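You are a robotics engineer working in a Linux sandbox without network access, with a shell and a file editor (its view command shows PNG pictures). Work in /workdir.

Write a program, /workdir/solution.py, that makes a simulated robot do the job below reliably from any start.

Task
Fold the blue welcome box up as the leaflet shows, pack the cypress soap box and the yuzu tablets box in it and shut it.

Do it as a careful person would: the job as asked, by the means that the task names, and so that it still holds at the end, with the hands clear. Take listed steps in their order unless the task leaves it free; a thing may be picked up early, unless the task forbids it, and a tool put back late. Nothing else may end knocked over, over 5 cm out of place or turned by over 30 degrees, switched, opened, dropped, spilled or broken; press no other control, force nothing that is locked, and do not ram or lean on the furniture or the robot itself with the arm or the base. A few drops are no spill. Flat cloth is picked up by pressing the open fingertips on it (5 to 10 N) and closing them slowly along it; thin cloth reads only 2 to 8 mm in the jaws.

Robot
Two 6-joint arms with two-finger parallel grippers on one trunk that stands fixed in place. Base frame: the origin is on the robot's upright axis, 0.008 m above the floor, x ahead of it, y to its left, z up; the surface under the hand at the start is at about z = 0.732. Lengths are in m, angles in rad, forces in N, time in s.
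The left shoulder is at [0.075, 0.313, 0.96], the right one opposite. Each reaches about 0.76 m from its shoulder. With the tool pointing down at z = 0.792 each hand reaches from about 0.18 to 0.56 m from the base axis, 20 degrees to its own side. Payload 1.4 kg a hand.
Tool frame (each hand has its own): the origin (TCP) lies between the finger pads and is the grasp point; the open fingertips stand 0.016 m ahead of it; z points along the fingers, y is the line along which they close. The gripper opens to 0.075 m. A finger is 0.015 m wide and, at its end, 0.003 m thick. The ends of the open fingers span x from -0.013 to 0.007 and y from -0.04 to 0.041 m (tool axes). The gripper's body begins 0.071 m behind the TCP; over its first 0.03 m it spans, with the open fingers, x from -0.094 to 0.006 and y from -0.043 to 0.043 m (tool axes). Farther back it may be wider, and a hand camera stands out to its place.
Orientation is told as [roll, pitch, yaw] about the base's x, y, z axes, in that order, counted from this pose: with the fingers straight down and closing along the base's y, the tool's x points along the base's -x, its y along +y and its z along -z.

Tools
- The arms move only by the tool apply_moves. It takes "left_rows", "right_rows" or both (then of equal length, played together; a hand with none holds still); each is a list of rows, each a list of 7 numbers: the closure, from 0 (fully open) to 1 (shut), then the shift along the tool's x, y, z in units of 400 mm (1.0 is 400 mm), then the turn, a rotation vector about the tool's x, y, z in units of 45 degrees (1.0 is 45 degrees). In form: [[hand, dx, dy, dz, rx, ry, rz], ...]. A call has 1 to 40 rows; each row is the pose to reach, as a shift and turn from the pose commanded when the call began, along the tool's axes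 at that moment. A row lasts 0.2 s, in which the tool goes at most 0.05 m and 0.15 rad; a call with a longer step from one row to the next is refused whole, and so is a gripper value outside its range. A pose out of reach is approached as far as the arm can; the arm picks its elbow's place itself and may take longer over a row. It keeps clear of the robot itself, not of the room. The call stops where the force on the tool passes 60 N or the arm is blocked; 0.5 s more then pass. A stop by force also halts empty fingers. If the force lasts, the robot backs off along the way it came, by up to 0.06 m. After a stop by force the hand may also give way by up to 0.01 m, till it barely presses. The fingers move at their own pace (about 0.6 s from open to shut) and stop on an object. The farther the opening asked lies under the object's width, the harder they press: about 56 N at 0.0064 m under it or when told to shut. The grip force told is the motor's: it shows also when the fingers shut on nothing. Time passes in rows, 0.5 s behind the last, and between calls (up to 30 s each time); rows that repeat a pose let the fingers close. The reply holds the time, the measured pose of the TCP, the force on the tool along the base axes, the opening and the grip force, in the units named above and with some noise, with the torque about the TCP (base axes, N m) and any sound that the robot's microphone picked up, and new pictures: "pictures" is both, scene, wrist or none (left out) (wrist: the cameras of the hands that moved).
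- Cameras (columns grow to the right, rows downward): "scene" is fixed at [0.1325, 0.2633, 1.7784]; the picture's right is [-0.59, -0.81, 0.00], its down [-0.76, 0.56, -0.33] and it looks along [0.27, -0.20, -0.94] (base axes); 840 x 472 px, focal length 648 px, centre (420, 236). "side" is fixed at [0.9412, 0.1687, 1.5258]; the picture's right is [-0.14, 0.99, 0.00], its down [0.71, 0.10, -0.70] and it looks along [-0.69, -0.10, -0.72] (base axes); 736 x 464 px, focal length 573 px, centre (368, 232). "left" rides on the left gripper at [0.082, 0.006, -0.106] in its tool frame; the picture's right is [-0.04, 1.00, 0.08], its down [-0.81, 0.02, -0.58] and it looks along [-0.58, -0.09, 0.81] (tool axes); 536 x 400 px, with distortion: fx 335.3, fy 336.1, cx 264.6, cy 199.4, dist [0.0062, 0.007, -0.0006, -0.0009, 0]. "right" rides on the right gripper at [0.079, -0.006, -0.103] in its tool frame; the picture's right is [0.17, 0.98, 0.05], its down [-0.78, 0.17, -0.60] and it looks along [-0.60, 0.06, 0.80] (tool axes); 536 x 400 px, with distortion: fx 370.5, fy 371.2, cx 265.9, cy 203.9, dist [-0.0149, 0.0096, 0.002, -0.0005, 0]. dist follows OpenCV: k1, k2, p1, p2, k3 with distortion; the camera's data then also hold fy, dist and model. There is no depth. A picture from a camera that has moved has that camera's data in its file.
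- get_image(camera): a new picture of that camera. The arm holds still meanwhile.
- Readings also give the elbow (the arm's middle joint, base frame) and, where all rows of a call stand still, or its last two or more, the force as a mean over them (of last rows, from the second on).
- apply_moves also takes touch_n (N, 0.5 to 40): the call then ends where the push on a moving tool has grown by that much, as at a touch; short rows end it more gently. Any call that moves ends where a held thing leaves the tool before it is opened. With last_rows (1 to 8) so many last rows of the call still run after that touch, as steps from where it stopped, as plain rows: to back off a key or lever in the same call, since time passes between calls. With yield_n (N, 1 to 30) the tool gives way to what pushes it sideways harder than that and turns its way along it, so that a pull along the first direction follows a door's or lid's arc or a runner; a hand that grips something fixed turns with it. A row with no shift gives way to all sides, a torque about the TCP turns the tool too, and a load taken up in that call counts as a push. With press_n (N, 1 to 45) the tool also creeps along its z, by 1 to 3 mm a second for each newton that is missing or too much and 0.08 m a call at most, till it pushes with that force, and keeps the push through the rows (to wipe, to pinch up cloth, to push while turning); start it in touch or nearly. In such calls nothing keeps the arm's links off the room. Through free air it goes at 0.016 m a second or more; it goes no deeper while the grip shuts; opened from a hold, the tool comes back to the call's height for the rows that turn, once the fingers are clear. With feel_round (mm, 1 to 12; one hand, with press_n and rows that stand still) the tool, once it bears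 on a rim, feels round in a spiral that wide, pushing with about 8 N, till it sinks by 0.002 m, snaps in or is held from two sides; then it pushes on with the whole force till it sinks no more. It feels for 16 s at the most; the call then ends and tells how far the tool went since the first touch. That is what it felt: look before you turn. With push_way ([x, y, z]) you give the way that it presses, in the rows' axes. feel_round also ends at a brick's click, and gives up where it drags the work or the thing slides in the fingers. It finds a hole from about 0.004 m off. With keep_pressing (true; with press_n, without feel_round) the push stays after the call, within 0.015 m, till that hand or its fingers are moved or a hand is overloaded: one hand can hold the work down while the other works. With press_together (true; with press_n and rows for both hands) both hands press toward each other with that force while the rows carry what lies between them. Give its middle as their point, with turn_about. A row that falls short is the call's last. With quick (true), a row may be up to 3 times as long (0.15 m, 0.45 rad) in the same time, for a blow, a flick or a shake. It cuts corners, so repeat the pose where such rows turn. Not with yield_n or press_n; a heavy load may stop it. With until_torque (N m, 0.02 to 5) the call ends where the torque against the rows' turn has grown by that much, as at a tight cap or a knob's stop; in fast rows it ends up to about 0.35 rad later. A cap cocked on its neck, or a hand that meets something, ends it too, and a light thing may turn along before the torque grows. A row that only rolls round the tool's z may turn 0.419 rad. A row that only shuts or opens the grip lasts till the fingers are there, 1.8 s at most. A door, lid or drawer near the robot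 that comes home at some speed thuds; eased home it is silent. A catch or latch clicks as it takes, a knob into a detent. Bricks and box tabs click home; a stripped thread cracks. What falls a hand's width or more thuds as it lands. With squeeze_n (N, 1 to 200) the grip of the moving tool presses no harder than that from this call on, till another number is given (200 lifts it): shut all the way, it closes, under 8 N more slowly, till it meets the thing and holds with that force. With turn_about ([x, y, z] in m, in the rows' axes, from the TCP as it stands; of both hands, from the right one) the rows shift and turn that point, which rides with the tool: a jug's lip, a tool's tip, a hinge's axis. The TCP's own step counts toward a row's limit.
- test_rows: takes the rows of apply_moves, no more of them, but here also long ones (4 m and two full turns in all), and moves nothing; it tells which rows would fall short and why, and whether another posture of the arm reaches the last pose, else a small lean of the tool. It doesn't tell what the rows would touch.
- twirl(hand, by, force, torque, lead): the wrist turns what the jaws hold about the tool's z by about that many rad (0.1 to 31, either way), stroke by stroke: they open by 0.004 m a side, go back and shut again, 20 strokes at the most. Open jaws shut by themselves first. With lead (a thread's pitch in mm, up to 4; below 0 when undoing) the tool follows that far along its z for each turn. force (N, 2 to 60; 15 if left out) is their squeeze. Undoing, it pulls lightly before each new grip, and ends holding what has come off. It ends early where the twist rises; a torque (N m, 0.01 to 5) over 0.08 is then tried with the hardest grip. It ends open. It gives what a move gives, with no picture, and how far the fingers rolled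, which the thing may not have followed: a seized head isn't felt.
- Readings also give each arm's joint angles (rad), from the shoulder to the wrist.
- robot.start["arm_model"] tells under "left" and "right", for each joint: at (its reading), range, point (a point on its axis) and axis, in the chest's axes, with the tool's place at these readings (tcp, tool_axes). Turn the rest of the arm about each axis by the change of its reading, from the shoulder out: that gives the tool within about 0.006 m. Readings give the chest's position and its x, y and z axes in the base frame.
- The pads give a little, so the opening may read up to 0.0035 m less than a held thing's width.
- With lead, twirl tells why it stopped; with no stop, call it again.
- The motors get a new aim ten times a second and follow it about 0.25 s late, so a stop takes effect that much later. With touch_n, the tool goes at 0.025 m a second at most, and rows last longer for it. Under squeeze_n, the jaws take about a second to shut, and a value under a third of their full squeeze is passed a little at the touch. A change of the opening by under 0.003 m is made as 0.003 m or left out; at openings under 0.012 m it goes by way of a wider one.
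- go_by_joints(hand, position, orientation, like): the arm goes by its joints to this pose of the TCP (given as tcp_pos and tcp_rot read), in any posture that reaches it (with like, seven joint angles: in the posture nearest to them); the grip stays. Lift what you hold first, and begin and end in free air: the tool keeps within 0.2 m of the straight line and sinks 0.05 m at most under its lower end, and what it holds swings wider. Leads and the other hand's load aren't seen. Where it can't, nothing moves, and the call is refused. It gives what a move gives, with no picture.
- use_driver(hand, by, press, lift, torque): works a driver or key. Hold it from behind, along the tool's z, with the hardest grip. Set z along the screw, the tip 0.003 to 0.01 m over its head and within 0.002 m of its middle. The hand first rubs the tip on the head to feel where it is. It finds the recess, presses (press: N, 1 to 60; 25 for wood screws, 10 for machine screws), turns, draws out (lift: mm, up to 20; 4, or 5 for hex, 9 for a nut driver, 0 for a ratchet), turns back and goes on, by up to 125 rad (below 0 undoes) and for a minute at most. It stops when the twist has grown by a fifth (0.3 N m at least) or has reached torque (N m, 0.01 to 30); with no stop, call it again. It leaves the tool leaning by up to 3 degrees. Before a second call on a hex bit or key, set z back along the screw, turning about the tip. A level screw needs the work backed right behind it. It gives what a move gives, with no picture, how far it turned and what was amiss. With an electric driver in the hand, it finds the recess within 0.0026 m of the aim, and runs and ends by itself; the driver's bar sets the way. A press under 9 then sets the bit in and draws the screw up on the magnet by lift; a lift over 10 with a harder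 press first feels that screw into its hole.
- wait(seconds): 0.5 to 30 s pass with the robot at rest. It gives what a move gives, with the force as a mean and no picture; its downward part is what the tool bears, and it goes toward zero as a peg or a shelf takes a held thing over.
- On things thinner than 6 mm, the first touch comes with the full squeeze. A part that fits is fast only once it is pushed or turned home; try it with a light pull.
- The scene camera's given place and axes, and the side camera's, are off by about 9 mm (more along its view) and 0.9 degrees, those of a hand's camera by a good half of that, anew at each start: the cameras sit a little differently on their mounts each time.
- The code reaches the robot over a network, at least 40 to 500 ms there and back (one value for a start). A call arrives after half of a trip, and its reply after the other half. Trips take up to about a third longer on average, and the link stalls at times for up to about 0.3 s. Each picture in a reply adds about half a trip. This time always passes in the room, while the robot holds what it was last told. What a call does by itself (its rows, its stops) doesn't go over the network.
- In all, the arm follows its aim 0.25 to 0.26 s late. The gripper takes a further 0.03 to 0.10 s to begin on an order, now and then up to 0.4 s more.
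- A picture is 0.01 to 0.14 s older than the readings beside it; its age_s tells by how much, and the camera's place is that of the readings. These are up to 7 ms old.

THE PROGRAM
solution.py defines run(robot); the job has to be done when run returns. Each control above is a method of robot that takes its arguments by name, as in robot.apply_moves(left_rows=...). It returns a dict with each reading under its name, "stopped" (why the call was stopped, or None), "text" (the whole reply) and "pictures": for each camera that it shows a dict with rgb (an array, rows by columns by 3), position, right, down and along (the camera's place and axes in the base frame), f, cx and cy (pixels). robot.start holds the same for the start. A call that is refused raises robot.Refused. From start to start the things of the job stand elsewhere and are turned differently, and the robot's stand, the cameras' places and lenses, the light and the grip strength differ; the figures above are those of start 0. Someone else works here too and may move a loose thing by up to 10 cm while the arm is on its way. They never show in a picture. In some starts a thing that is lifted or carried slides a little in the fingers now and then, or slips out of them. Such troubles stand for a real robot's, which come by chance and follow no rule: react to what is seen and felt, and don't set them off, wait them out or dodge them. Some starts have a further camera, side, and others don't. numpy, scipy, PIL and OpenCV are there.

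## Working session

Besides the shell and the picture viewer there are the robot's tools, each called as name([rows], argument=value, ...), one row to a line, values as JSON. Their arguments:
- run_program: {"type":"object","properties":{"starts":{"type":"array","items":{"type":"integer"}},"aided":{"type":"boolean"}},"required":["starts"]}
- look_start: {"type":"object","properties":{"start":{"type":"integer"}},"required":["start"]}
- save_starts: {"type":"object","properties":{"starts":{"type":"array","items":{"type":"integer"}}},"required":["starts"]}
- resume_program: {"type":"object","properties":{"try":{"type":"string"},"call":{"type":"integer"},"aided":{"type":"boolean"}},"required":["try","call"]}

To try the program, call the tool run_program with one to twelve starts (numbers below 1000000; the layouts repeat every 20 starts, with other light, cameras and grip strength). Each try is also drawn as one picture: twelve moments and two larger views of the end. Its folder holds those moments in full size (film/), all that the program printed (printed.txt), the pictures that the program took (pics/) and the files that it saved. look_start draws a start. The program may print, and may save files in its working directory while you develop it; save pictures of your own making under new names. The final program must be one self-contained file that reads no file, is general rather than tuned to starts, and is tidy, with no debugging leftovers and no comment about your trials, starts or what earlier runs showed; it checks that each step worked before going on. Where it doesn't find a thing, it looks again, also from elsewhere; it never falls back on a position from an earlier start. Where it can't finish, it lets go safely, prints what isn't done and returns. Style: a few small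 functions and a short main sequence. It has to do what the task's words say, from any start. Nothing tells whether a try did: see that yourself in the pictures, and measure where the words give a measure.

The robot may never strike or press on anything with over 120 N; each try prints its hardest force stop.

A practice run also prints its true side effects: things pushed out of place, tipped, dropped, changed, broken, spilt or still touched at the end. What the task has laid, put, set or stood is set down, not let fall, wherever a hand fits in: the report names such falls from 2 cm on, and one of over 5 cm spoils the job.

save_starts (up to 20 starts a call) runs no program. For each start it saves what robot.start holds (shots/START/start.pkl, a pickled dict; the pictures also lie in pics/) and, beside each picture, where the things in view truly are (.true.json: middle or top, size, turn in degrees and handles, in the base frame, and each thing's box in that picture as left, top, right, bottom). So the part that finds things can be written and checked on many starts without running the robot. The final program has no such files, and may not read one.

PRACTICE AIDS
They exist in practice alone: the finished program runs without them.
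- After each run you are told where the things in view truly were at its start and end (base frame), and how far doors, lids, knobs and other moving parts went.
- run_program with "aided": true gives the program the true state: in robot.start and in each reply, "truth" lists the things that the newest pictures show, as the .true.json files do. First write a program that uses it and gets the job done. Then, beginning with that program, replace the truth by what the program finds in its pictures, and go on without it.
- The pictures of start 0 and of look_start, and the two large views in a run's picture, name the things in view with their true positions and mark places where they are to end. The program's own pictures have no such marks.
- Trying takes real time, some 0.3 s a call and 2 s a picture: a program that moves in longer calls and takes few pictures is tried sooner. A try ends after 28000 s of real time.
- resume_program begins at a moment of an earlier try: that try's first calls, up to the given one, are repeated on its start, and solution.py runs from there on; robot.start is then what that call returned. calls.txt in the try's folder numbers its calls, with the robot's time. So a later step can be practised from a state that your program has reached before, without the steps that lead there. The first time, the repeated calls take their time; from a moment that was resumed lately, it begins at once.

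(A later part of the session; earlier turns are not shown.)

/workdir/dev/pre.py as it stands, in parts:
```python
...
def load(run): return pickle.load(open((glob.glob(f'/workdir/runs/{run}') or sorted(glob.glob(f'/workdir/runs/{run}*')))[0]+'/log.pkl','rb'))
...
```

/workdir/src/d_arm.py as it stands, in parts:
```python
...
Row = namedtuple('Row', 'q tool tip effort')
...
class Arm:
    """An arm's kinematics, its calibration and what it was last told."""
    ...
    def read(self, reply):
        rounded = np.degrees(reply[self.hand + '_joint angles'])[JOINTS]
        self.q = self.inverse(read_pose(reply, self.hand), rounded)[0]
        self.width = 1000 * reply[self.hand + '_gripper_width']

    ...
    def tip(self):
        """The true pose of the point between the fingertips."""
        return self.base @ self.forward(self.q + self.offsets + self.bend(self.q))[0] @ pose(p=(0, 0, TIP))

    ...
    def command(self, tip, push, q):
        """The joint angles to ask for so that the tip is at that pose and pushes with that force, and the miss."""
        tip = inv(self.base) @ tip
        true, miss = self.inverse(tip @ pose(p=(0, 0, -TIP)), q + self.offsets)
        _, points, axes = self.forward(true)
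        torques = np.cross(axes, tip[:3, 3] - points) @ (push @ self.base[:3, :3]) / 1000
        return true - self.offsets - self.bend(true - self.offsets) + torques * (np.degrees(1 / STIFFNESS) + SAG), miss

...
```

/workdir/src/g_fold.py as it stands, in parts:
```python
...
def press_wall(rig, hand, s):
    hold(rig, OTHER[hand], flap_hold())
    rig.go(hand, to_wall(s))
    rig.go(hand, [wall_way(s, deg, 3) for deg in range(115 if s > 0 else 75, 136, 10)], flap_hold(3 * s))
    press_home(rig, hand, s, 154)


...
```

```bash
cd /workdir && cat src/g_fold.py
```

```text
# ---------------------------------------------------------------- folding the tray

CORNER = (6.5, 0, 0)  # the fingertip's edge on the camera's side
SLANT = dict(out=25, spot=CORNER)
NOTCH = np.array([[(111, 108, 0), (.35, 1, 0)]])  # where a fingertip can push the blank, and the way out from there
FLAP_EDGES = np.array([[(-49, 200, 0), (-1, 0, 0)], [(49, 200, 0), (1, 0, 0)], [(15, 221, 0), (0, 1, 0)]])


def cos(deg):
    return np.cos(np.radians(deg))


def sin(deg):
    return np.sin(np.radians(deg))


def on(panel, folds, *point):
    """Where a point of a panel lies at these folds, and the panel's normal."""
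    m = panel_poses(folds)[panel]
    return carry(m, point), m[:3, 2]


def attempt(rig, action, *args):
    """Carries an action out and leaves both hands parked; tells whether it ran to its end."""
    try:
        action(rig, *args)
        rig.park()
        return True
    except Trouble:
        rig.retreat()
        return False


def loose_parts(rig):
    """How the walls and the unfolded ears may stand now; while the lid is low, the box may as well rest on that."""
    folds = rig.folds
    if folds['back'] < 45:
        return [[{'back': deg, 'floor': tipped * deg} for deg in range(0, 46, 3) for tipped in (0, 1)]]
    walls = [angles(name, 66, 102) for name in ('back', 'front') if folds[name] > 45 and folds['right outer'] < 20]
    return walls + [angles(name, -48, 0, 6) for name in folds if 'ear' in name and folds[name] < 10]


def crease(rig, name, good, least, action, *args):
    """Repeats an action till the fold stays at a good angle; it has to keep the least one."""
    for _ in range(3):
        if rig.folds[name] >= good:
            return
        if rig.folds['right outer'] < 20:
            square(rig)
        attempt(rig, action, *args)
        rig.look(*loose_parts(rig), angles(name, int(rig.folds[name]) - 9, 114))
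    if rig.folds[name] < least:
        raise Trouble(f'the {name} flap stays at only {rig.folds[name]:.0f} degrees')


def slide(rig, flat):
    """Pushes the box by its edges, with fingertips that are kept a hair above the table, on which they would jam."""
    def edge_point(hand, edge, s, away=0.):
        return carry(rig.own(hand, between(rig.place, goal, s)), edge[0] + away * edge[1])

    def pulled(hand, edge):
        start, outside, end = (edge_point(hand, edge, *step) for step in ((0, 0), (0, 1), (1, 0)))
        return (end - start) @ (outside - start)

    def touch(hand, s, away=0.):
        x, y, z = edge_point(hand, edges[hand], s, away)
        back = np.interp(norm(HOME[:2, 3] + (x, y) - SHOULDER), (430, 650), (3, 52))
        return at(x, y, z, yaw=0, back=back, spot=CORNER) if flat else at(x, y, z, back=-15, **SLANT)

    def trails():
        return np.array([rig.trail(hand) for hand in HANDS])

    rig.frame, goal = HOME, pose(p=(rig.goal, 0 if flat else np.clip(rig.place[1, 3], -30, 30), TABLE))
    edges = {hand: min(NOTCH if flat else FLAP_EDGES, key=lambda edge: pulled(hand, edge)) for hand in HANDS}
    length = max(norm(edge_point(hand, edge, 1) - edge_point(hand, edge, 0)) for hand, edge in edges.items())
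    rig.go('left', *([shifted(touch(hand, 0, 12), 0, z / 3, z) for z in (80, 12, 0)] for hand in HANDS))
    rig.go('left', *(pushing(touch(hand, 0, 12), 0, 0, -6) for hand in HANDS))
    levels, lifts, end = 1 - trails()[:, 2], -1 - trails()[:, 2], 1 + 6 / length
    for step in [(0, 6)] + [(s, 0) for s in np.linspace(0, end, 2 + int(length / 8))]:
        rig.go('left', *(shifted(touch(hand, *step), 0, 0, lift) for hand, lift in zip(HANDS, lifts)))
        lifts += .8 * (levels - lifts + trails()[:, 2]) + np.maximum(norm(trails()[:, :2], axis=1) - 9, 0) / 4
    rig.go('left', *([shifted(touch(hand, end, 6), 0, z / 3, z) for z in (15, 80)] for hand in HANDS))


def square(rig):
    """Brings the box to where it is to be worked on."""
    flat = rig.folds['back'] < 8
    for _ in range(5):
        if rig.in_place(1 if flat else (1, 2, 1)):
            return
        attempt(rig, slide, flat)
        rig.look(*loose_parts(rig))
    if not rig.in_place(3):
        raise Trouble('the box does not slide into place')


def hold(rig, hand, way):
    """Presses the box on the table."""
    touch = pushing(way, 0, 0, 0)
    rig.go(hand, [shifted(touch, 0, 50, 110), shifted(touch, 0, 0, 11)])
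    rig.go(hand, [touch, way], step=6)


def let_go(rig, hand):
    rig.go(hand, [shifted(rig.here(hand), *shift) for shift in ((0, 0, 0), (0, 0, 15), (0, 50, 110))], step=25)


def flap_hold(drag=0.):
    return at(0, 170, CARD, out=40, width=OPEN, spot=CORNER, push=(drag, 0, -30))


def pry(rig, hand, x, y):
    """Starts a crease: one finger pins the floor at x, y while the other grips the flap's cut edge and levers it up."""
    def way(tilt, z, span=OPEN, force=0.):
        way = at(x, y, z, back=np.sign(x) * tilt, spot=(0, -np.sign(x) * span / 2, 0), push=(0, 0, -force))
        return opened(way, OPEN if span == OPEN else 20)

    level = -np.degrees(CARD / OPEN)
    rig.go(hand, [way(level, 110), way(level, 12)])
    rig.go(hand, [way(level, CARD), way(level, CARD, OPEN, 36)], step=4)
    rig.go(hand, way(level, CARD, 71, 36), hold=4, squeeze_n=22)
    rig.go(hand, [way(tilt, CARD, 71 - tilt ** 2 / 450, 36) for tilt in range(5, 36, 5)], hold=10)
    rig.go(hand, [way(20, CARD, 69, 30), way(20, CARD, OPEN, 30)], hold=2)
    rig.go(hand, [way(15, CARD), way(15, 40), way(0, 110)], step=15, squeeze_n=200)


def fold_back(rig, hand):
    """Swings the back wall over, with a finger under the lid's wing; the hand is turned away from the leaflet."""
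    def way(deg, force=0.):
        reach, drop = np.interp(deg, (40, 70, 90, 130, 170), (148, 145, 145, 132, 130)), np.interp(deg, (90, 130), (15, 0))
        swing = np.interp(deg, (40, 70), (20, 0))
        return at(51.5 + reach * cos(deg), 98, reach * sin(deg) - drop, out=50 - swing / 5, swing=swing,
                  push=(-force * sin(deg), 0, force * cos(deg)))

    hold(rig, OTHER[hand], flap_hold())
    rig.go(hand, [at(*p, out=46, swing=20) for p in ((30, 210, 140), (160, 175, 110), (184, 160, 20), (206, 98, 20))])
    rig.go(hand, [way(deg, 1.5) for deg in range(22, 143, 8)], hold=25)
    rig.go(hand, [way(deg) for deg in range(142, 65, -10)] + [at(120, 210, 140, out=50), PARK])
    let_go(rig, OTHER[hand])


def fold_front(rig, hand):
    """Swings the front wall over, with a finger under its edge."""
    def way(deg, force=0.):
        return at(-54 - 58 * cos(deg), -50, 58 * sin(deg) - np.interp(deg, (15, 45), (12, 9)), **SLANT,
                  back=np.interp(deg, (30, 90), (18, 0)), push=(force, 0, force * cos(deg) / 2))

    hold(rig, OTHER[hand], flap_hold())
    rig.go(hand, [shifted(way(15), *shift) for shift in ((0, 120, 120), (-6, 0, 50), (-6, 0, 0))])
    rig.go(hand, [way(deg, 3) for deg in range(15, 96, 8)], flap_hold(-3), step=5)
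    rig.go(hand, [at(-32, -50, 48, **SLANT, push=(4, 0, 0)), wall_way(-1, 135, 3)], step=5)
    press_home(rig, hand, -1, 149)


def wall_way(s, deg, force=0.):
    """A fingertip on the outside of the back wall (s = 1) or of the front wall."""
    return at(s * (51.5 + 46 * cos(deg) + 3 * sin(deg)), 25 if s > 0 else -50, 1.5 + 46 * sin(deg) - 1.5 * cos(deg), **SLANT,
              push=(-s * force * sin(deg), 0, force * cos(deg)))


def to_wall(s, y=25):
    behind, before = ((20, 215, 150), (150, 200, 120), (150, 130, 45), (150, y, 45)), ((-95, 0, 110), (-95, -50, 45))
    return [at(*p, **SLANT) for p in (behind if s > 0 else before)]


def press_home(rig, hand, s, deg):
    """Presses a wall that leans inward down to that angle till its crease has set, and takes both hands away."""
    force = 4.
    for _ in range(6):
        rig.go(hand, wall_way(s, deg, force), flap_hold(4 * s), step=5, hold=3)
        force = np.clip(force + np.clip(rig.trail(hand) @ wall_way(s, deg, 1)[1][1:], -7, 7), 0, 34)
    back = [wall_way(s, deg) for deg in range(135, 110 if s > 0 else 70, -10)]
    rig.go(hand, [wall_way(s, 135, 3), *back, *to_wall(s)[::-1], PARK], flap_hold())
    let_go(rig, OTHER[hand])


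def press_wall(rig, hand, s):
    hold(rig, OTHER[hand], flap_hold())
    rig.go(hand, to_wall(s))
    rig.go(hand, [wall_way(s, deg, 3) for deg in range(115 if s > 0 else 75, 136, 10)], flap_hold(3 * s))
    press_home(rig, hand, s, 154)


def raise_walls(rig):
    crease(rig, 'back', 13, 9, pry, 'left', 36, 104)
    rig.goal = np.clip(rig.goal + 45, 340, HOME[0, 3])
    crease(rig, 'front', 13, 9, pry, 'right', -38, 45)
    crease(rig, 'back', 60, 50, fold_back, 'left')
    rig.goal = HOME[0, 3]
    crease(rig, 'front', 55, 55, fold_front, 'left')
    crease(rig, 'front', 81, 72, press_wall, 'left', -1)
    crease(rig, 'back', 79, 72, press_wall, 'left', 1)


def fold_ear(rig, hand, wall):
    """Swings an ear in from below, while the other hand's open jaws hold the floor and keep the walls upright."""
    def way(deg, force=0., reach=36.):
        point, normal = on(f'left {wall} ear', {wall: rig.folds[wall], f'left {wall} ear': deg}, s * 68, 90 + reach, -3)
        return at(*point, yaw=80, out=22, back=np.interp(deg, (0, 150), (25, 30 if s > 0 else -15)),
                  push=force * normal if deg < 90 else (0, -force, 0))

    s, start = 1 if wall == 'back' else -1, min(-35, rig.folds[f'{hand} {wall} ear'] - 28)
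    hold(rig, OTHER[hand], at(4, 42, CARD, out=35, back=13, width=54, spot=CORNER, push=(0, 0, -24)))
    rig.go(hand, [shifted(way(start), 0, 80, 100), shifted(way(start + 10, 0, 70), 0, 0, 20), way(start)])
    rig.go(hand, [way(deg, 2) for deg in (*range(-15, 136, 15), 152)], hold=20)
    rig.go(hand, [way(deg) for deg in (130, 110, 90, 70)] + [shifted(way(70), 0, 70, 60), PARK])
    let_go(rig, OTHER[hand])


def fold_ears(rig):
    for hand in HANDS:
        for wall in ('back', 'front'):
            crease(rig, f'{hand} {wall} ear', 75, 62, fold_ear, hand, wall)


def grip_front(rig, hand, grip=at(-53, 45, 25, out=30, back=2)):
    """Takes the front wall between the jaws, sets it upright and, if need be, the box straight."""
    wide = opened(shifted(grip, 1.5 - 45 * cos(rig.folds['front']), 0, 0), 30)
    rig.go(hand, [shifted(wide, 0, 50, 90), wide])
    rig.go(hand, opened(wide, 0), hold=3, squeeze_n=30)
    rig.go(hand, grip)
    if not rig.in_place():
        rig.frame = rig.place = HOME
        rig.go(hand, grip, step=10)
    rig.go(hand, pushing(grip, 0, 0, -10))
    rig.folds['front'] = 90.
    rig.look(hands=[OTHER[hand]])


def free_front(rig, hand):
    wide = opened(shifted(rig.here(hand), -5, 0, 0), 20)
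    rig.go(hand, rig.here(hand), hold=2)
    rig.go(hand, [wide] * 3 + [shifted(wide, 0, 20, 70 - wide[0][2, 3]), shifted(wide, -30, 140, 70), PARK], squeeze_n=200)


def lift_way(deg, force=0.):
    """A finger's flank under the edge of the side flap."""
    point, normal = on('left outer', {'left outer': deg}, -30, 214.6, -1.5)
    width = np.interp(deg, (35, 85), (0, 68))
    return at(*point, yaw=0, lean=18, out=min(45, 100 - deg), width=width, spot=(6.5, -5.5 - width / 2, -22),
              push=force * (normal + (deg < 55) * rx(90) @ normal))


def roll_way(deg, width=68.):
    """One fingertip on the inner wall as it turns over the upright outer wall, which stands between the jaws."""
    top = min(88, .85 * deg)
    point, normal = on('left inner', {'left outer': 90, 'left top': top, 'left inner': deg - top}, -30, 196, -2)
    return at(*point, yaw=0, lean=18, out=np.interp(deg, (0, 60), (10, 0)), width=width, spot=(6.5, -width / 2, 0),
              push=2.5 * normal)


def astride(y, z, width, force=0., out=0.):
    """The jaws astride a side wall, with the outer fingertip at y and z."""
    return at(-28, y, z, yaw=0, lean=18, out=out, width=width, spot=(6.5, width / 2, 0), push=(0, 0, -force))


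def lift_side(rig, hand):
    """Gets a finger under a side flap, while the other hand lifts the box, and creases the flap."""
    grip = rig.here(OTHER[hand])
    rig.go(hand, [shifted(lift_way(11), 0, 40, z) for z in (80, 0)], shifted(grip, 0, 0, 30))
    rig.go(hand, lift_way(11))
    rig.go(hand, [lift_way(15, 1), lift_way(25, 1)], [grip, pushing(grip, 0, 0, -14)])
    rig.go(hand, [lift_way(deg, 1) for deg in (35, 45, 55, 65, 75)], hold=5)
    rig.go(hand, [lift_way(55), shifted(lift_way(35), 0, 30, 0), shifted(lift_way(35), 0, 30, 70)])


def turn_side_over(rig, hand):
    """Turns a creased side flap up and over, whether it is still straight or has been rolled before."""
    outer = rig.folds[hand + ' outer']
    if rig.folds[hand + ' top'] + rig.folds[hand + ' inner'] < 55:
        rig.go(hand, [shifted(lift_way(15), 0, y, z) for y, z in ((40, 90), (40, 0), (0, 0))])
        rig.go(hand, [lift_way(deg, 1) for deg in (25, 35, 45, 55, 65, 75, 85, 90)])
        rig.go(hand, [roll_way(deg) for deg in range(15, 91, 15)])
        rig.go(hand, [roll_way(105), roll_way(120)])
        rig.go(hand, [roll_way(deg, width) for deg, width in np.linspace((120, 62), (135, 37), 5)])
    else:
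        rig.go(hand, [astride(180, z, OPEN, out=45) for z in (110, 46 * sin(outer))])
        rig.go(hand, [astride(95 + 48 * cos(deg), 47 * sin(deg), OPEN, out=45) for deg in np.linspace(outer, 92, 4)], step=10)
        rig.go(hand, [*[astride(93, 47, 50, out=45)] * 3, astride(93, 47, 50, out=20),
                      roll_way(108, 47), roll_way(122, 43), roll_way(135, 37)], step=6)
    rig.go(hand, [astride(96, 30, 24, 2)] * 3 + [astride(96, 14, 27, 4)], step=6, hold=3)
    if rig.trail(hand)[2] < -10:
        raise Trouble('the inner wall does not go down')


def side_states(hand):
    """How a side flap may stand: rolled, straight or sprung back."""
    sprung = [(outer, *rest) for outer in range(0, 71, 5) for rest in ((0, 0), (35, 5), (55, 18), (55, 60), (30, 62))]
    return [dict(zip((hand + ' outer', hand + ' top', hand + ' inner'), state)) for state in [(90, 90, 90)] + sprung]


def roll_side(rig, hand):
    """Rolls a side flap over the ears, pinches it and draws it down, so that its tab finds the slot."""
    grip_front(rig, OTHER[hand])
    if rig.folds[hand + ' outer'] < 22:
        lift_side(rig, hand)
    if rig.folds[OTHER[hand] + ' outer'] < 82:  # the ear of a leaning wall stands too high for the roll
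        rig.go(hand, to_wall(1, 50) + [at(74, 50, 45, **SLANT)], hold=3)
        rig.go(hand, to_wall(1, 50)[::-1])
    rig.go(hand, PARK)
    rig.look(angles('back', 72, 96), side_states(hand), hands=[hand])
    turn_side_over(rig, hand)
    rig.go(hand, opened(astride(96, 15, 12), 0), hold=8, squeeze_n=50)
    if not 6 < rig.arms[hand].width < 13:
        raise Trouble('the side wall does not close up')
    rig.go(hand, astride(97, 15, 14), hold=2)
    for squeeze in (9, 13, 18):  # the lightest grip that closes the wall can still slide down its outside
        if rig.arms[hand].width > 10.5:
            rig.go(hand, opened(astride(96, 15, 12), 0), hold=4, squeeze_n=squeeze)
    rig.go(hand, opened(astride(96, 8, 12, 28), 0), step=2, hold=8)
    rig.go(hand, opened(astride(96, 10, 12), 0))
    rig.go(hand, [*[astride(105, 10, 30)] * 3, astride(105, 90, 30), at(-40, 200, 130, yaw=0), PARK], squeeze_n=200)
    free_front(rig, OTHER[hand])


def seat(rig, hand):
    """Presses a rolled side down, so that its tab clicks home."""
    top = at(-10, 89, 61, back=15)
    above = [shifted(top, -20, 60, 50), shifted(top, 0, 0, 35), shifted(top, 0, 0, 9)]
    rig.go(hand, above)
    rig.go(hand, pushing(top, 0, 0, -28), step=6, hold=3)
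    rig.go(hand, [top, *above[::-1]])


def roll_sides(rig):
    for hand in ('right', 'left'):
        rig.heard, seated = '', rig.folds[hand + ' outer'] > 82
        for _ in range(6):
            if not seated:
                action = seat if rig.folds[hand + ' outer'] > 82 else roll_side
                attempt(rig, action, hand)
                rig.look(side_states(hand))
                seated = action == seat and rig.folds[hand + ' outer'] > 82 and 'click' in rig.heard
        if not seated:
            raise Trouble(f'the tab of the {hand} side has not clicked home')
```

```bash
cd /workdir && cat dev/mk.sh dev/tr.sh; cat dev/hook.py 2>/dev/null | head -120; ls dev runs/066_start35; python3 dev/sum.py 066
```

```text
#!/bin/bash
# mk.sh [python assignments: RESUME=('046_start9',120) STOP='pry' PICS=('roll_side',)]
cd /workdir; (cat src/*.py dev/hook.py; echo "RESUME, STOP, PICS = None, None, ()"; for a in "$@"; do echo "$a"; done) > solution.py; python3 -m py_compile solution.py
#!/bin/bash
# tr.sh RUN [from to]: summary, or all lines between two calls
for d in /workdir/runs/$1*; do
if [ -z "$2" ]; then echo "== $(basename $d)"; grep '^0' $d/trace.txt | cut -d' ' -f2- | awk '{ if ($2=="look"||$2=="near") { $1=""; printf "%s", $0 } else printf "\n%s", $0 } END {print ""}' | sed 's/ look / > /g'
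else awk -v a=$2 -v b=$3 '$2>=a && $2<=b' $d/trace.txt | cut -d' ' -f2-; fi; done


# ================================================================ DEV HOOK
import pickle, time, glob, sys, os, traceback
np.set_printoptions(precision=1, suppress=True, linewidth=200)
TN = {'front': 'front wall', 'back': 'back wall', 'lid': 'lid', 'tuck': 'tuck flap'}
for _h in HANDS:
    TN.update({f'{_h} {a}': f'{_h} {b}' for a, b in (('front ear', 'front ear'), ('back ear', 'back ear'), ('outer', 'outer wall'), ('top', 'wall top'), ('inner', 'inner wall'), ('wing', 'lid wing'))})
SL = "slide"
KNOWN = ('time', 'left_', 'right_', 'left joints', 'right joints', 'chest', 'taken', 'stops so far')
def ints(v): return ','.join(str(int(round(x))) for x in v)
def short(k): return ''.join(w[0] for w in k.split()) if ' ' in k else k
def xyw(m): return np.r_[m[:2, 3], to_vec(m[:3, :3])[2]]
class D:
    log, truth, n, W, rig, shown, lines, states, t0 = [], {}, 0, None, None, {}, [], {}, time.time()
def say(s, level=0):
    D.lines.append((level, D.n, s))
    with open('trace.txt', 'a') as f: f.write(f"{level} {D.n} {s}\n")
def where():
    f = sys._getframe(); o = []
    while f:
        if f.f_code.co_name not in ('where', 'note', 'call', 'play', 'go', 'view', 'run', 'attempt', 'dev_attempt', 'dev_play', 'dev_look', '<listcomp>', '<genexpr>', '<dictcomp>', 'carry_to'):
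            return f'{f.f_code.co_name}+{f.f_lineno - f.f_code.co_firstlineno}'
        f = f.f_back
def tfolds(): return {'floor': D.truth.get('blue welcome box', {}).get('tilt', 0), **{k: D.truth.get('blue welcome box ' + v, {}).get('now', 0.) for k, v in TN.items()}}
def tpose(name, deg=0):
    t = D.truth.get(name)
    if t is None: return None
    m = pose(rz(t['yaw'] + deg), (*1000 * np.array(t['centre'][:2]), TABLE))
    return m if D.W is None else D.W @ m
def tbox(): return tpose('blue welcome box', 90)
class Proxy:
    def __init__(self, robot): self._r, self.start, self.Refused = robot, robot.start, robot.Refused; self.note(robot.start)
    def note(self, reply):
        for t in reply.get('truth') or []: D.truth[t['name']] = t
        for l in reply['text'].split('\n'):
            if not l.startswith(KNOWN): say(f"! {where()} {l.replace('out of reach, approached as far as the arm can', '')[:140]}", int('left the tool' in l))
    def __getattr__(self, k):
        def call(**a):
            if k == 'apply_moves' and any(where().startswith(p) for p in PICS): a['pictures'] = 'both'
            r = getattr(self._r, k)(**a); D.n += 1; self.note(r); D.reply = r
            return r
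        return call
def record(rig, kind, **k):
    D.log.append(dict(kind=kind, n=D.n, tag=where(), frame=rig.frame, place=rig.place, folds=dict(rig.folds), tbox=tbox(), tfolds=tfolds(), items={n: (tpose(n), D.truth[n]) for n in D.truth if n.endswith(('soap box', 'tablets box'))},
                      qs={h: a.q for h, a in rig.arms.items()}, ws={h: a.width for h, a in rig.arms.items()}, **k))
_play, _view, _look, _attempt, _spot, _find, _fb = Rig.play, Rig.view, Rig.look, attempt, spot_items, find_items, find_blank
def dev_play(rig, rows, options):
    last = rows[:40][-1]
    try: return _play(rig, rows, options)
    finally:
        record(rig, 'move')
        for c, p in (D.reply.get('pictures') or {}).items():
            if c != 'side': record(rig, 'pic', cam=c, pic=p, camera=rig.scene if c == 'scene' else rig.arms[c].camera(p))
        f = tfolds(); ch = {k: v for k, v in f.items() if abs(v - D.shown.get(k, 0)) > 1.5}; D.shown.update(ch)
        e = ' '.join(f"{h[0]} {ints(rig.own(h, a.tip())[:2, 3])},{rig.own(h, a.tip())[2, 3]:.{int(where().startswith(SL))}f} e{ints((rig.own(h, a.tip()) - rig.own(h, last[h].tip))[:3, 3])}" + (f" w{a.width:.0f}" if abs(a.width - last[h].effort[0]) > 2 else '') for h, a in rig.arms.items() if h in last)
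        b = xyw(inv(rig.place) @ tbox()) if D.truth and D.W is not None else [0]
        say(f"{where()} {' '.join(f'{short(k)}={v:.0f}' for k, v in ch.items())}|{'box ' + ints(b) if max(map(abs, b)) > 2.5 else ''}| {e}" + ''.join(f' {f[k] if k in f else D.reply[k]:.1f}' for k in FINE), 1)
def dev_view(rig, camera):
    v = _view(rig, camera); record(rig, 'pic', cam=camera, pic=v.pic, camera=v.camera); D.log[-1]['tag'] = sys._getframe(1).f_code.co_name + ' ' + sys._getframe(2).f_code.co_name
    return v
def dev_look(rig, *choices, hands=HANDS):
    before = rig.place, dict(rig.folds); t = time.time()
    try: _look(rig, *choices, hands=hands)
    finally:
        record(rig, 'look', before=before, choices=choices, hands=hands); f = tfolds(); names = {k for c in choices for d in c for k in d} - {'floor'}
        if D.truth: say(f"  look {ints(xyw(rig.place))} e{ints(xyw(inv(tbox()) @ rig.place))} " + ' '.join(f'{short(k)}{f[k]:.0f}{v - f[k]:+.0f}' for k, v in rig.folds.items() if k in names or abs(v - f[k]) > (4 if ' ' not in k else 15) or abs(f[k] - D.lastf.get(k, 0)) > 4))
        else: say(f"  look {ints(xyw(rig.place))} " + ' '.join(f'{short(k)}{v:.0f}' for k, v in rig.folds.items() if k in names))
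        D.lastf = f
D.lastf = {}
def snapshot(rig):
    D.states[D.n] = pickle.dumps(dict(time=D.reply.get('time'), step=D.step, W=D.W, truth=D.truth, rig={k: v for k, v in vars(rig).items() if k not in ('robot', 'arms')}, arms={h: dict(vars(a), told=tuple(a.told)) for h, a in rig.arms.items()}))
def dev_attempt(rig, action, *args):
    if action.__name__ == STOP: raise SystemExit
    snapshot(rig); say(f"{action.__name__} {' '.join(str(a) for a in args if isinstance(a, (str, int)))}")
    def act(*a):
        try: action(*a)
        except Trouble as e: say(f'TROUBLE {e}'); raise
    o = _attempt(rig, act, *args)
    if ONCE: raise SystemExit
    if action.__name__ in ('put_in', 'set_aside', 'close_lid') and D.truth:
        say('  ' + ' '.join(f"{n[0]} {ints(xyw(inv(tbox()) @ tpose(n)))} z{1000 * (t['foot_top_z'][0] - D.truth['blue welcome box']['foot_top_z'][0]):.0f} t{t['tilt']}" for n, t in D.truth.items() if n.endswith(('soap box', 'tablets box'))))
    return o
def item_text(i):
    T = [tpose(n) for n in D.truth if n.endswith(('soap box', 'tablets box'))]
    e = min((xyw(inv(t) @ i.place) for t in T), key=lambda e: norm(e[:2])) if T else None
    return f"{i.score:.2f}@{ints(i.place[:2, 3])}" + (f" e{ints([*e[:2], (e[2] + 90) % 180 - 90])}" if e is not None and norm(e[:2]) < 40 else '')
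def spot_items(rig, count):
    o = _spot(rig, count); say('  spot ' + ' | '.join(map(item_text, o))); return o
def find_items(view, centre, reach, *a):
    o = _find(view, centre, reach, *a)
    if reach < 200: say('  near ' + ' | '.join(map(item_text, o[:2])))
    return o
_contents = contents
def contents(rig):
    o = _contents(rig); say('  near c' + ints(100 * o)); return o
def find_blank(rig):
    _fb(rig); say(f'blank {ints(xyw(rig.place))}')
Rig.play, Rig.view, Rig.look, attempt = dev_play, dev_view, dev_look, dev_attempt
def run(robot):
    first = 0
    try:
        if 'arm_model' in robot.start and not RESUME: rig = Rig(Proxy(robot))
        else:
            S = pickle.load(open(glob.glob(f'/workdir/runs/{RESUME[0]}*')[0] + '/states.pkl', 'rb')); s = pickle.loads(S[RESUME[1]])
            rig = Rig.__new__(Rig); rig.goal = 380.; vars(rig).update(s['rig']); rig.arms = {}; D.W, D.truth, D.n, first = s['W'], s['truth'], RESUME[1], s['step']; D.reply = robot.start; D.shown = tfolds()
            for h, v in s['arms'].items(): rig.arms[h] = Arm.__new__(Arm); vars(rig.arms[h]).update(v, told=Row(*v['told']))
            rig.robot = Proxy(robot); rig.folds.update(FIX)
        D.rig = rig
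        for D.step in range(first, len(STEPS)):
            STEPS[D.step][1](rig)
            if D.step == 0:
                if D.truth: D.W = rig.place @ inv(tbox())
                say('cal ' + ' '.join(f'{ints(a.offsets)} m{ints(a.mount[:3, 3])}' for a in rig.arms.values()) + (f' W{ints(xyw(inv(HOME) @ D.W @ HOME))}' if D.truth else '')); snapshot(rig)
        say('DONE')
    except Trouble as e: say(f'FAILED {e}')
    except SystemExit: say('STOP')
    except Exception: say('CRASH ' + traceback.format_exc()[-700:].replace('\n', ' // '))
    finally:
        print(D.lines[-1][2], round(time.time() - D.t0), 's')
dev:
boxm.py
cal.pkl
cal0.pkl
chk.py
crop.py
dbg.py
e1.py
e2.py
e3.py
e4.py
ed.py
fit0.py
fs.py
g3.py
geo.py
hook.py
kin.py
lay.py
leaf.py
lg.py
lib0.py
lk.py
mk.sh
mkcal.py
mont.py
opt.py
pre.py
rig.py
rolls.py
steps.py
sum.py
t.py
tc.py
ti.py
tl.py
tr.sh
view.py

runs/066_start35:
calls.txt
film
film.png
log.pkl
pics
printed.txt
solution.py
states.pkl
trace.txt
066_start20 set_aside pry=17 slide pry=14 121:pry=21 back=78 slide front=86 press=85 ear=84 ear=87 ear=86 [219 e0,-1,-1 rbe86-41] 219:ear=89 ear=87 roll=93 seat=93 roll=89 seat=92 put_in put_in wing=92 wing=92 close_lid=91 [439 DONE]
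066_start21 slide pry=18 slide pry=18 back=77 slide front=84 press=84 ear=82 ear=91 ear=88 slide ear=89 roll=70 seat=70 278:seat=70 285:seat=70 292:seat=70 299:seat=70 [306 FAILED the tab of the right side has not clicked home]
066_start22 set_aside slide 104:slide pry=18 pry=14 back=77 front=87 press=87 ear=84 ear=86 ear=84 ear=87 [227 e0,0,1 lfe69+19] roll=78 [233 e0,0,0 lfe69+19] [243 e-1,0,1 lfe69+19] [261 e0,-1,1 lfe69+20] seat=93 [268 e0,0,1 lfe69+22] roll=27 [274 e0,0,1 lfe69+20] [282 e0,-2,1 lfe70+18 lo0+14] [289 TROUBLE the side wall does not close up] [294 e0,-1,1 lo0+14] 294:roll=84 [308 e-1,0,0 lo49-36] seat=93 put_in put_in [366 TROUBLE a small box is no longer where it was] 377:put_in wing=92 wing=91 close_lid=92 [467 DONE]
066_start23 [59 spot 1.33@485,374 e-2,1,0 | 0.58@396,-206 e-1,-2,1] set_aside slide pry=18 slide pry=16 back=78 slide front=86 press=87 ear=85 ear=87 ear=85 ear=87 roll=91 seat=92 roll=81 [295 e1,0,0 lo70-36] seat=93 put_in put_in [353 TROUBLE a small box is no longer where it was] 364:put_in wing=92 wing=91 close_lid=92 [454 DONE]
066_start29 slide pry=18 slide pry=14 back=78 slide front=86 press=85 ear=84 ear=87 ear=86 ear=86 roll=70 seat=70 252:seat=70 259:seat=70 266:seat=70 273:seat=70 [280 FAILED the tab of the right side has not clicked home]
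066_start31 set_aside slide pry=9 115:pry=18 slide pry=12 155:pry=18 back=78 slide front=86 press=84 ear=85 ear=86 ear=86 ear=87 roll=76 seat=93 roll=84 [318 e1,0,0 lo63-33] seat=92 put_in put_in wing=91 wing=92 close_lid=91 [462 DONE]
066_start32 set_aside slide pry=16 slide pry=15 back=78 slide front=85 press=85 ear=84 [208 e1,0,0 lbe84-49] 208:ear=88 ear=88 ear=86 ear=87 roll=82 seat=92 roll=82 [303 e0,1,0 lo32-30] seat=93 put_in put_in wing=91 wing=93 close_lid=91 [447 DONE]
066_start35 set_aside slide pry=18 slide pry=18 back=77 slide front=86 press [197 TROUBLE a pose is out of the left hand's reach] [197 FAILED a pose is out of the left hand's reach]
066_start36 slide pry=15 slide pry=13 122:pry=23 back=16 143:back=15 154:back=77 front=84 [182 e-1,1,0 front84-15] press=89 press=84 ear=83 ear=87 ear=82 ear=89 roll=89 [288 e1,1,0 rbe89-10] seat=92 roll=92 seat=93 put_in put_in wing=92 wing=92 close_lid=92 [454 DONE]
066_start37 slide pry=15 slide pry=14 slide back=77 slide front=83 press=82 ear=69 207:ear=71 slide ear=70 ear=1 slide ear=1 slide [281 TROUBLE a pose is out of the left hand's reach] 286:slide [286 TROUBLE a pose is out of the left hand's reach] 291:slide [291 TROUBLE a pose is out of the left hand's reach] 296:slide [296 TROUBLE a pose is out of the left hand's reach] 301:slide [301 TROUBLE a pose is out of the left hand's reach] [306 FAILED the box does not slide into place]
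066_start38 slide pry=16 slide pry=15 back=78 front=82 press=84 ear=82 ear=87 ear=84 ear=87 roll=85 seat=92 roll=77 seat=92 put_in [292 TROUBLE a pose is out of the right hand's reach] [293 FAILED a pose is out of the right hand's reach]
066_start39 set_aside slide pry=17 slide pry=17 back=77 front=85 press=84 ear=83 ear=89 ear=84 ear=88 [225 e0,1,0 rfe88-91] 225:ear=94 [235 e0,1,0 front78-10 rfe94-96] 235:ear=96 [245 e0,1,0 rfe96-98] [245 FAILED the right front ear flap stays at only -2 degrees]
```

```bash
cd /workdir && awk '$2>=185 && $2<=200' runs/066_start35/trace.txt | cut -c1-260; tail -20 runs/066_start35/printed.txt | cut -c1-300
```

```text
1 185 press_home+4 front=142 lfe=-10 rfe=-10|box 3,1,-1| l -15,-55,31 e-1,1,2 r -10,168,-2 e-10,3,-9
1 186 press_home+4 front=144 lfe=-16 rfe=-16|box 3,1,-1| l -13,-55,30 e0,1,1 r -10,168,-2 e-10,3,-9
1 187 press_home+4 lfe=-20 rfe=-20|box 3,1,-1| l -13,-55,29 e1,1,0 r -10,168,-2 e-10,3,-9
1 188 press_home+4 front=147 lfe=-23 rfe=-23|box 3,1,-1| l -12,-55,29 e1,1,-1 r -10,168,-2 e-10,3,-9
1 189 press_home+7 front=86 lfe=-8 rfe=-8|box 3,1,-1| l -106,225,172 e-1,0,-3 r -8,168,0 e-8,3,-7
1 190 let_go+1 |box 3,1,-1| r -2,213,116 e-2,-2,-2
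1 191 park+2 |box 3,1,-1| l -103,224,174 e2,-1,-1 r -104,225,174 e1,0,-1
0 194   look 387,0,-1 e0,0,0 front86+1 back75-1 lfe-8+0 lbe-1+0 rfe-8-1 rbe-1+1
0 194 press_wall left 1
1 195 hold+3 || r 1,163,20 e1,-2,2
1 196 hold+4 || r -9,166,-1 e-9,1,-9
1 197 press_wall+2 || l 145,22,47 e-5,3,-1
0 197 TROUBLE a pose is out of the left hand's reach
0 197 FAILED a pose is out of the left hand's reach
FAILED a pose is out of the left hand's reach 620 s
```

```bash
cd /workdir && tail -8 dev/hook.py | cut -c1-250; cat dev/leaf.py | head -50; cat dev/ed.py; cat src/a_geo.py
```

```text
    except Trouble as e: say(f'FAILED {e}')
    except SystemExit: say('STOP')
    except Exception: say('CRASH ' + traceback.format_exc()[-700:].replace('\n', ' // '))
    finally:
        print(D.lines[-1][2], round(time.time() - D.t0), 's')
        pickle.dump(D.states, open('states.pkl', 'wb'))
        pickle.dump(dict(log=D.log, arms={h: dict(vars(a), told=None) for h, a in D.rig.arms.items()}), open('log.pkl', 'wb'))
FIX, ONCE, FINE = {}, False, ()
# clearance of every action to the leaflet in all layouts (mock rig)
exec(open('/workdir/dev/g3.py').read())
FEET=np.array([(581,215,529,-211),(710,250,658,-169),(677,266,703,-175),(600,228,529,-182),(735,199,606,-211),(648,370,603,-63),(465,447,594,50),(510,302,632,-108),(616,225,571,-195),(681,244,642,-185),(681,421,674,-21),(577,463,565,50),(603,354,532,-66),(690,128,539,-275),(629,260,710,-143),(603,399,642,12),(677,354,661,-66),(652,234,613,-185),(581,470,619,34),(694,260,684,-175)],float).reshape(-1,2,2)
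s0=shot(0)[0]; pic=s0['pictures']['scene']; cam=camera_pose(pic)
def ray(u,v): return cam[:3,:3]@[(u-pic['cx'])/pic['f'],(v-pic['cy'])/pic['f'],1]
def ground(u,v): r=ray(u,v); return cam[:3,3]+r*(732-cam[2,3])/r[2]
a,b=ground(292,226),ground(499,118); d=(b-a)/norm(b-a); r=ray(208,72); o=cam[:3,3]-a; top=cam[:3,3]+r*np.roots([r@r,2*r@o,o@o-297**2]).min()
LEAN,LEN=np.degrees(np.arctan2(norm((top-a)[:2]),(top-a)[2])),norm(top-a)
LP=[pose(rz(np.degrees(np.arctan2(*(f[1]-f[0])*(1,-1))))@ry(LEAN),(*f.mean(0),TABLE)) for f in FEET]
def clear(pts,k):
    p=carry(inv(LP[k]),pts); side=np.maximum(np.abs(p[:,1])-212,p[:,2]-LEN)
    return np.where(side>0,np.hypot(side,np.maximum(-p[:,0],0)),np.maximum(-p[:,0],side)).min()
class Mock(Rig):
    def __init__(s,x,y=0):
        s.arms={h:Arm(s0,h) for h in HANDS}; s.frame=HOME; s.place=pose(p=(x,y,TABLE)); s.folds=dict.fromkeys(PANELS,0.); s.goal=x; s.rec=[]; s.heard=''; s.park(); s.rec=[]; s.frame=s.place
    def play(s,rows,options):
        f=sys._getframe(2)
        for row in rows:
            for h,r in row.items():
                a=s.arms[h]; a.told=r; a.q=a.command(r.tip,np.zeros(3),r.q)[0]; a.width=max(9,r.effort[0]); s.rec.append((f'{f.f_code.co_name}+{f.f_lineno-f.f_code.co_firstlineno}',h,arm_parts(a,a.q,a.width)))
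        return []
    def look(s,*a,**k): s.frame=s.place
GOALS=[266,324,373,282,274,267,267,282,306,325,344,269,266,266,352,277,341,283,331,342]
def test(name,xs,folds,action,*args,lim=15):
    o=[]
    for x in sorted(set(xs)):
        m=Mock(x); m.folds.update(folds); action(m,*args); P=[(t,h,np.vstack([cloud(p)[0][::4] for p in parts[10:]]+parts[:10])) for t,h,parts in m.rec if max(p[:,0].max() for p in parts)>490]
        for k in range(20):
            if xs[k]==x and P:
                c,t,h,p=min(((clear(p,k),t,h,p) for t,h,p in P),key=lambda e:e[0])
                if c<lim: w=p[np.argmin([clear(q[None],k) for q in p])]; o.append(f'{k}:{c:.0f}({t[-8:]} {h[0]} {ints(w-(0,0,TABLE))})')
    print(name,args,' '.join(o))
if __name__=='__main__':
    print('lean',LEAN,LEN,a,b)
    X1=[int(np.clip(g+45,340,380)//20*20) for g in GOALS]; X2=[380]*20; W=dict(back=82,front=82)
    test('pry',X1,{},pry,'right',-38,45); test('pry',X1,{},pry,'left',-38,45)
    for h in HANDS:
        test('back',X1,{},fold_back,h); test('press',X2,W,press_wall,h,1); test('ear',X2,W,fold_ear,h,'back'); test('roll',X2,W,roll_side,h); test('wing',X2,W,fold_wing,h); test('lid',X2,W,close_lid,h)
import re
def sub(f,*pairs):
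    p=f'/workdir/src/{f}.py' if '/' not in f else f; s=open(p).read()
    for a,b in pairs:
        assert s.count(a)==1,(a,s.count(a)); s=s.replace(a,b)
    open(p,'w').write(s)
def fn(f,name,new):
    p=f'/workdir/src/{f}.py'; s=open(p).read()
    m=re.search(r'^( *)def '+name+r'\([^\n]*\n(?:\1 [^\n]*\n|\n(?=\1 ))*',s,re.M)
    open(p,'w').write(s[:m.start()]+new.lstrip('\n')+(s[m.end():] if new else s[m.end():].lstrip('\n')))
"""Folds the mailer box, packs the two small boxes in it and shuts it.

Lengths are in mm, angles in degrees, forces in N; poses are 4x4 matrices. The box frame lies on the table under the
middle of the box's floor, with x toward the lid. Moves are written for the left hand and mirrored for the right.
"""
import re
from collections import namedtuple
from contextlib import suppress
from itertools import product

import cv2
import numpy as np
from scipy.ndimage import uniform_filter1d
from scipy.spatial.transform import Rotation

inv, norm = np.linalg.inv, np.linalg.norm
HANDS = ('left', 'right')
SIDE = {'left': 1, 'right': -1}
OTHER = {'left': 'right', 'right': 'left'}
DOWN = np.diag([-1., 1., -1.])


def turn(axis, deg):
    x, y, z = axis
    k = np.array([[0, -z, y], [z, 0, -x], [-y, x, 0]], float)
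    a = np.radians(deg)
    return np.eye(3) + np.sin(a) * k + (1 - np.cos(a)) * k @ k


def rx(deg):
    return turn((1, 0, 0), deg)


def ry(deg):
    return turn((0, 1, 0), deg)


def rz(deg):
    return turn((0, 0, 1), deg)


def from_vec(v):
    n = norm(v)
    return turn(np.asarray(v) / n, n) if n > 1e-12 else np.eye(3)


def to_vec(r):
    return Rotation.from_matrix(r).as_rotvec(degrees=True)


def pose(r=np.eye(3), p=(0, 0, 0)):
    m = np.eye(4)
    m[:3, :3], m[:3, 3] = r, p
    return m


def nudge(v):
    """The pose for a shift v[:3] and a rotation vector v[3:]."""
    return pose(from_vec(v[3:6]), v[:3])


def about(point, axis, deg):
    r = turn(axis, deg)
    return pose(r, point - r @ point)


def carry(m, points):
    return np.asarray(points, float) @ m[:3, :3].T + m[:3, 3]


def between(a, b, s):
    return pose(a[:3, :3] @ from_vec(s * to_vec(a[:3, :3].T @ b[:3, :3])), a[:3, 3] * (1 - s) + b[:3, 3] * s)


def gap(a, b):
    """The distance and the angle between two poses."""
    return norm(a[:3, 3] - b[:3, 3]), norm(to_vec(a[:3, :3].T @ b[:3, :3]))


def read_pose(reply, hand):
    r = Rotation.from_euler('xyz', reply[hand + '_tcp_rot']).as_matrix()
    return pose(r @ DOWN, 1000 * np.array(reply[hand + '_tcp_pos']))


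def camera_pose(pic):
    r = Rotation.from_matrix(np.stack([pic['right'], pic['down'], pic['along']], 1)).as_matrix()
    return pose(r, 1000 * np.array(pic['position']))


def project(pic, cam, points):
    p = (np.asarray(points, float) - cam[:3, 3]) @ cam[:3, :3]
    z = np.maximum(p[..., 2], 1.)
    x, y = p[..., 0] / z, p[..., 1] / z
    k1, k2, p1, p2 = pic.get('dist', np.zeros(5))[:4]
    r = np.minimum(x * x + y * y, 2.)
    f, near = 1 + k1 * r + k2 * r * r, r < 2
    x, y = (x * f + near * (2 * p1 * x * y + p2 * (r + 2 * x * x)),
            y * f + near * (p1 * (r + 2 * y * y) + 2 * p2 * x * y))
    return np.stack([pic['f'] * x + pic['cx'] - .5, pic.get('fy', pic['f']) * y + pic['cy'] - .5], -1)


def sample(image, uv):
    uv = np.clip(uv, -1e4, 1e4).astype(np.float32)
    return cv2.remap(image, uv[..., 0], uv[..., 1], cv2.INTER_LINEAR)


def solve(residuals, sigma, tolerance, x):
    """Robust least squares with a prior of zero +- sigma: the parameters and their information matrix."""
    prior = np.diag(np.power(sigma, -2.))
    for _ in range(3):
        r = residuals(x)
        j = np.stack([(residuals(x + .01 * e) - r) / .01 for e in np.eye(len(x))], 1)
        weighted = j.T / (1 + (r / tolerance) ** 2)
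        information = weighted @ j + prior
        x = x - np.linalg.solve(information, weighted @ r + prior @ x)
    return x, information
```

```bash
cd /workdir && cat > dev/mock.py <<'EOF'
# exec: mock(run, n) gives an offline rig from a saved state
import glob, pickle, sys
exec(''.join(open(f).read() for f in sorted(glob.glob('/workdir/src/*.py'))))
np.set_printoptions(precision=1, suppress=True, linewidth=200)
class MockRig(Rig):
    def play(s,rows,options):
        f=sys._getframe(2)
        for row in rows:
            for h,r in row.items():
                a=s.arms[h]; a.told=r; a.q=a.command(r.tip,np.zeros(3),r.q)[0]; a.width=max(9,r.effort[0]); s.rec.append((f'{f.f_code.co_name}+{f.f_lineno-f.f_code.co_firstlineno}',h,r))
        return []
    def look(s,*a,**k): s.frame=s.place
def mock(run,n):
    s=pickle.loads(pickle.load(open(glob.glob(f'/workdir/runs/{run}*')[0]+'/states.pkl','rb'))[n])
    rig=MockRig.__new__(MockRig); vars(rig).update(s['rig']); rig.arms={}; rig.rec=[]
    for h,v in s['arms'].items(): rig.arms[h]=Arm.__new__(Arm); vars(rig.arms[h]).update(v,told=Row(*v['told']))
    return rig
EOF
cat > /tmp/t.py <<'EOF'
exec(open('/workdir/dev/mock.py').read())
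rig=mock('066_start35',194)
print(rig.arms['left'].range.T, rig.arms['left'].offsets)
try: press_wall(rig,'left',1)
except Trouble as e: print(e)
for t,h,r in rig.rec:
    if h=='left': print(t,r.q,r.tip[:3,3],r.effort)
EOF
python3 /tmp/t.py | head -50; grep -n "^19[5-7]" runs/066_start35/calls.txt | cut -c1-200
```

```text
[[-148.  -88.    2.  -88.    2. -118.]
 [ 173.  118.  175.   88.  178.  118.]] [-0.5  0.   0.4 -3.6 -1.4 -0.7]
a pose is out of the left hand's reach
press_wall+2 [ 12.4   2.2 117.1  59.4  70.4 -52.7] [302.2 221.8 910.5] [60.  0.  0.  0.]
press_wall+2 [ 11.8   7.2 112.6  58.8  69.4 -59.4] [329.4 218.5 906.1] [45.  0.  0.  0.]
press_wall+2 [ 11.2  12.2 107.7  58.7  68.4 -66.2] [356.6 215.3 901.6] [30.  0.  0.  0.]
press_wall+2 [ 10.6  17.3 102.4  59.2  67.3 -73.1] [383.9 212.1 897.2] [15.  0.  0.  0.]
press_wall+2 [ 10.   22.5  96.4  60.4  66.3 -80. ] [411.1 208.8 892.7] [0. 0. 0. 0.]
press_wall+2 [  9.8  29.9  87.2  62.2  66.3 -80.1] [443.5 204.5 885.2] [0. 0. 0. 0.]
press_wall+2 [  9.7  37.7  76.5  65.1  66.3 -80.3] [475.9 200.1 877.7] [0. 0. 0. 0.]
press_wall+2 [  9.6  46.4  63.4  69.6  66.2 -80.4] [508.3 195.8 870.2] [0. 0. 0. 0.]
press_wall+2 [  9.5  57.2  45.2  76.8  66.2 -80.5] [540.8 191.4 862.7] [0. 0. 0. 0.]
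press_wall+2 [ 12.1  58.3  48.8  70.9  66.4 -77.6] [540.3 168.1 837.7] [0. 0. 0. 0.]
press_wall+2 [ 14.7  60.4  50.5  65.9  66.6 -74.7] [539.9 144.7 812.7] [0. 0. 0. 0.]
press_wall+2 [ 17.3  63.4  50.6  61.7  66.9 -71.9] [539.4 121.4 787.7] [0. 0. 0. 0.]
press_wall+2 [ 20.1  65.6  46.1  62.6  67.2 -68.9] [538.9  95.2 787.7] [0. 0. 0. 0.]
press_wall+2 [ 22.8  68.9  39.8  64.6  67.6 -66. ] [538.4  68.9 787.7] [0. 0. 0. 0.]
press_wall+2 [ 25.4  73.9  29.6  68.5  68.  -63.2] [538.   42.7 787.7] [0. 0. 0. 0.]
press_wall+2 [ 27.9  87.1   3.   80.9  68.5 -60.5] [537.5  16.4 787.7] [0. 0. 0. 0.]
195:195 418.4 s apply_moves
196:196 420.9 s apply_moves
197:197 425.1 s apply_moves
```

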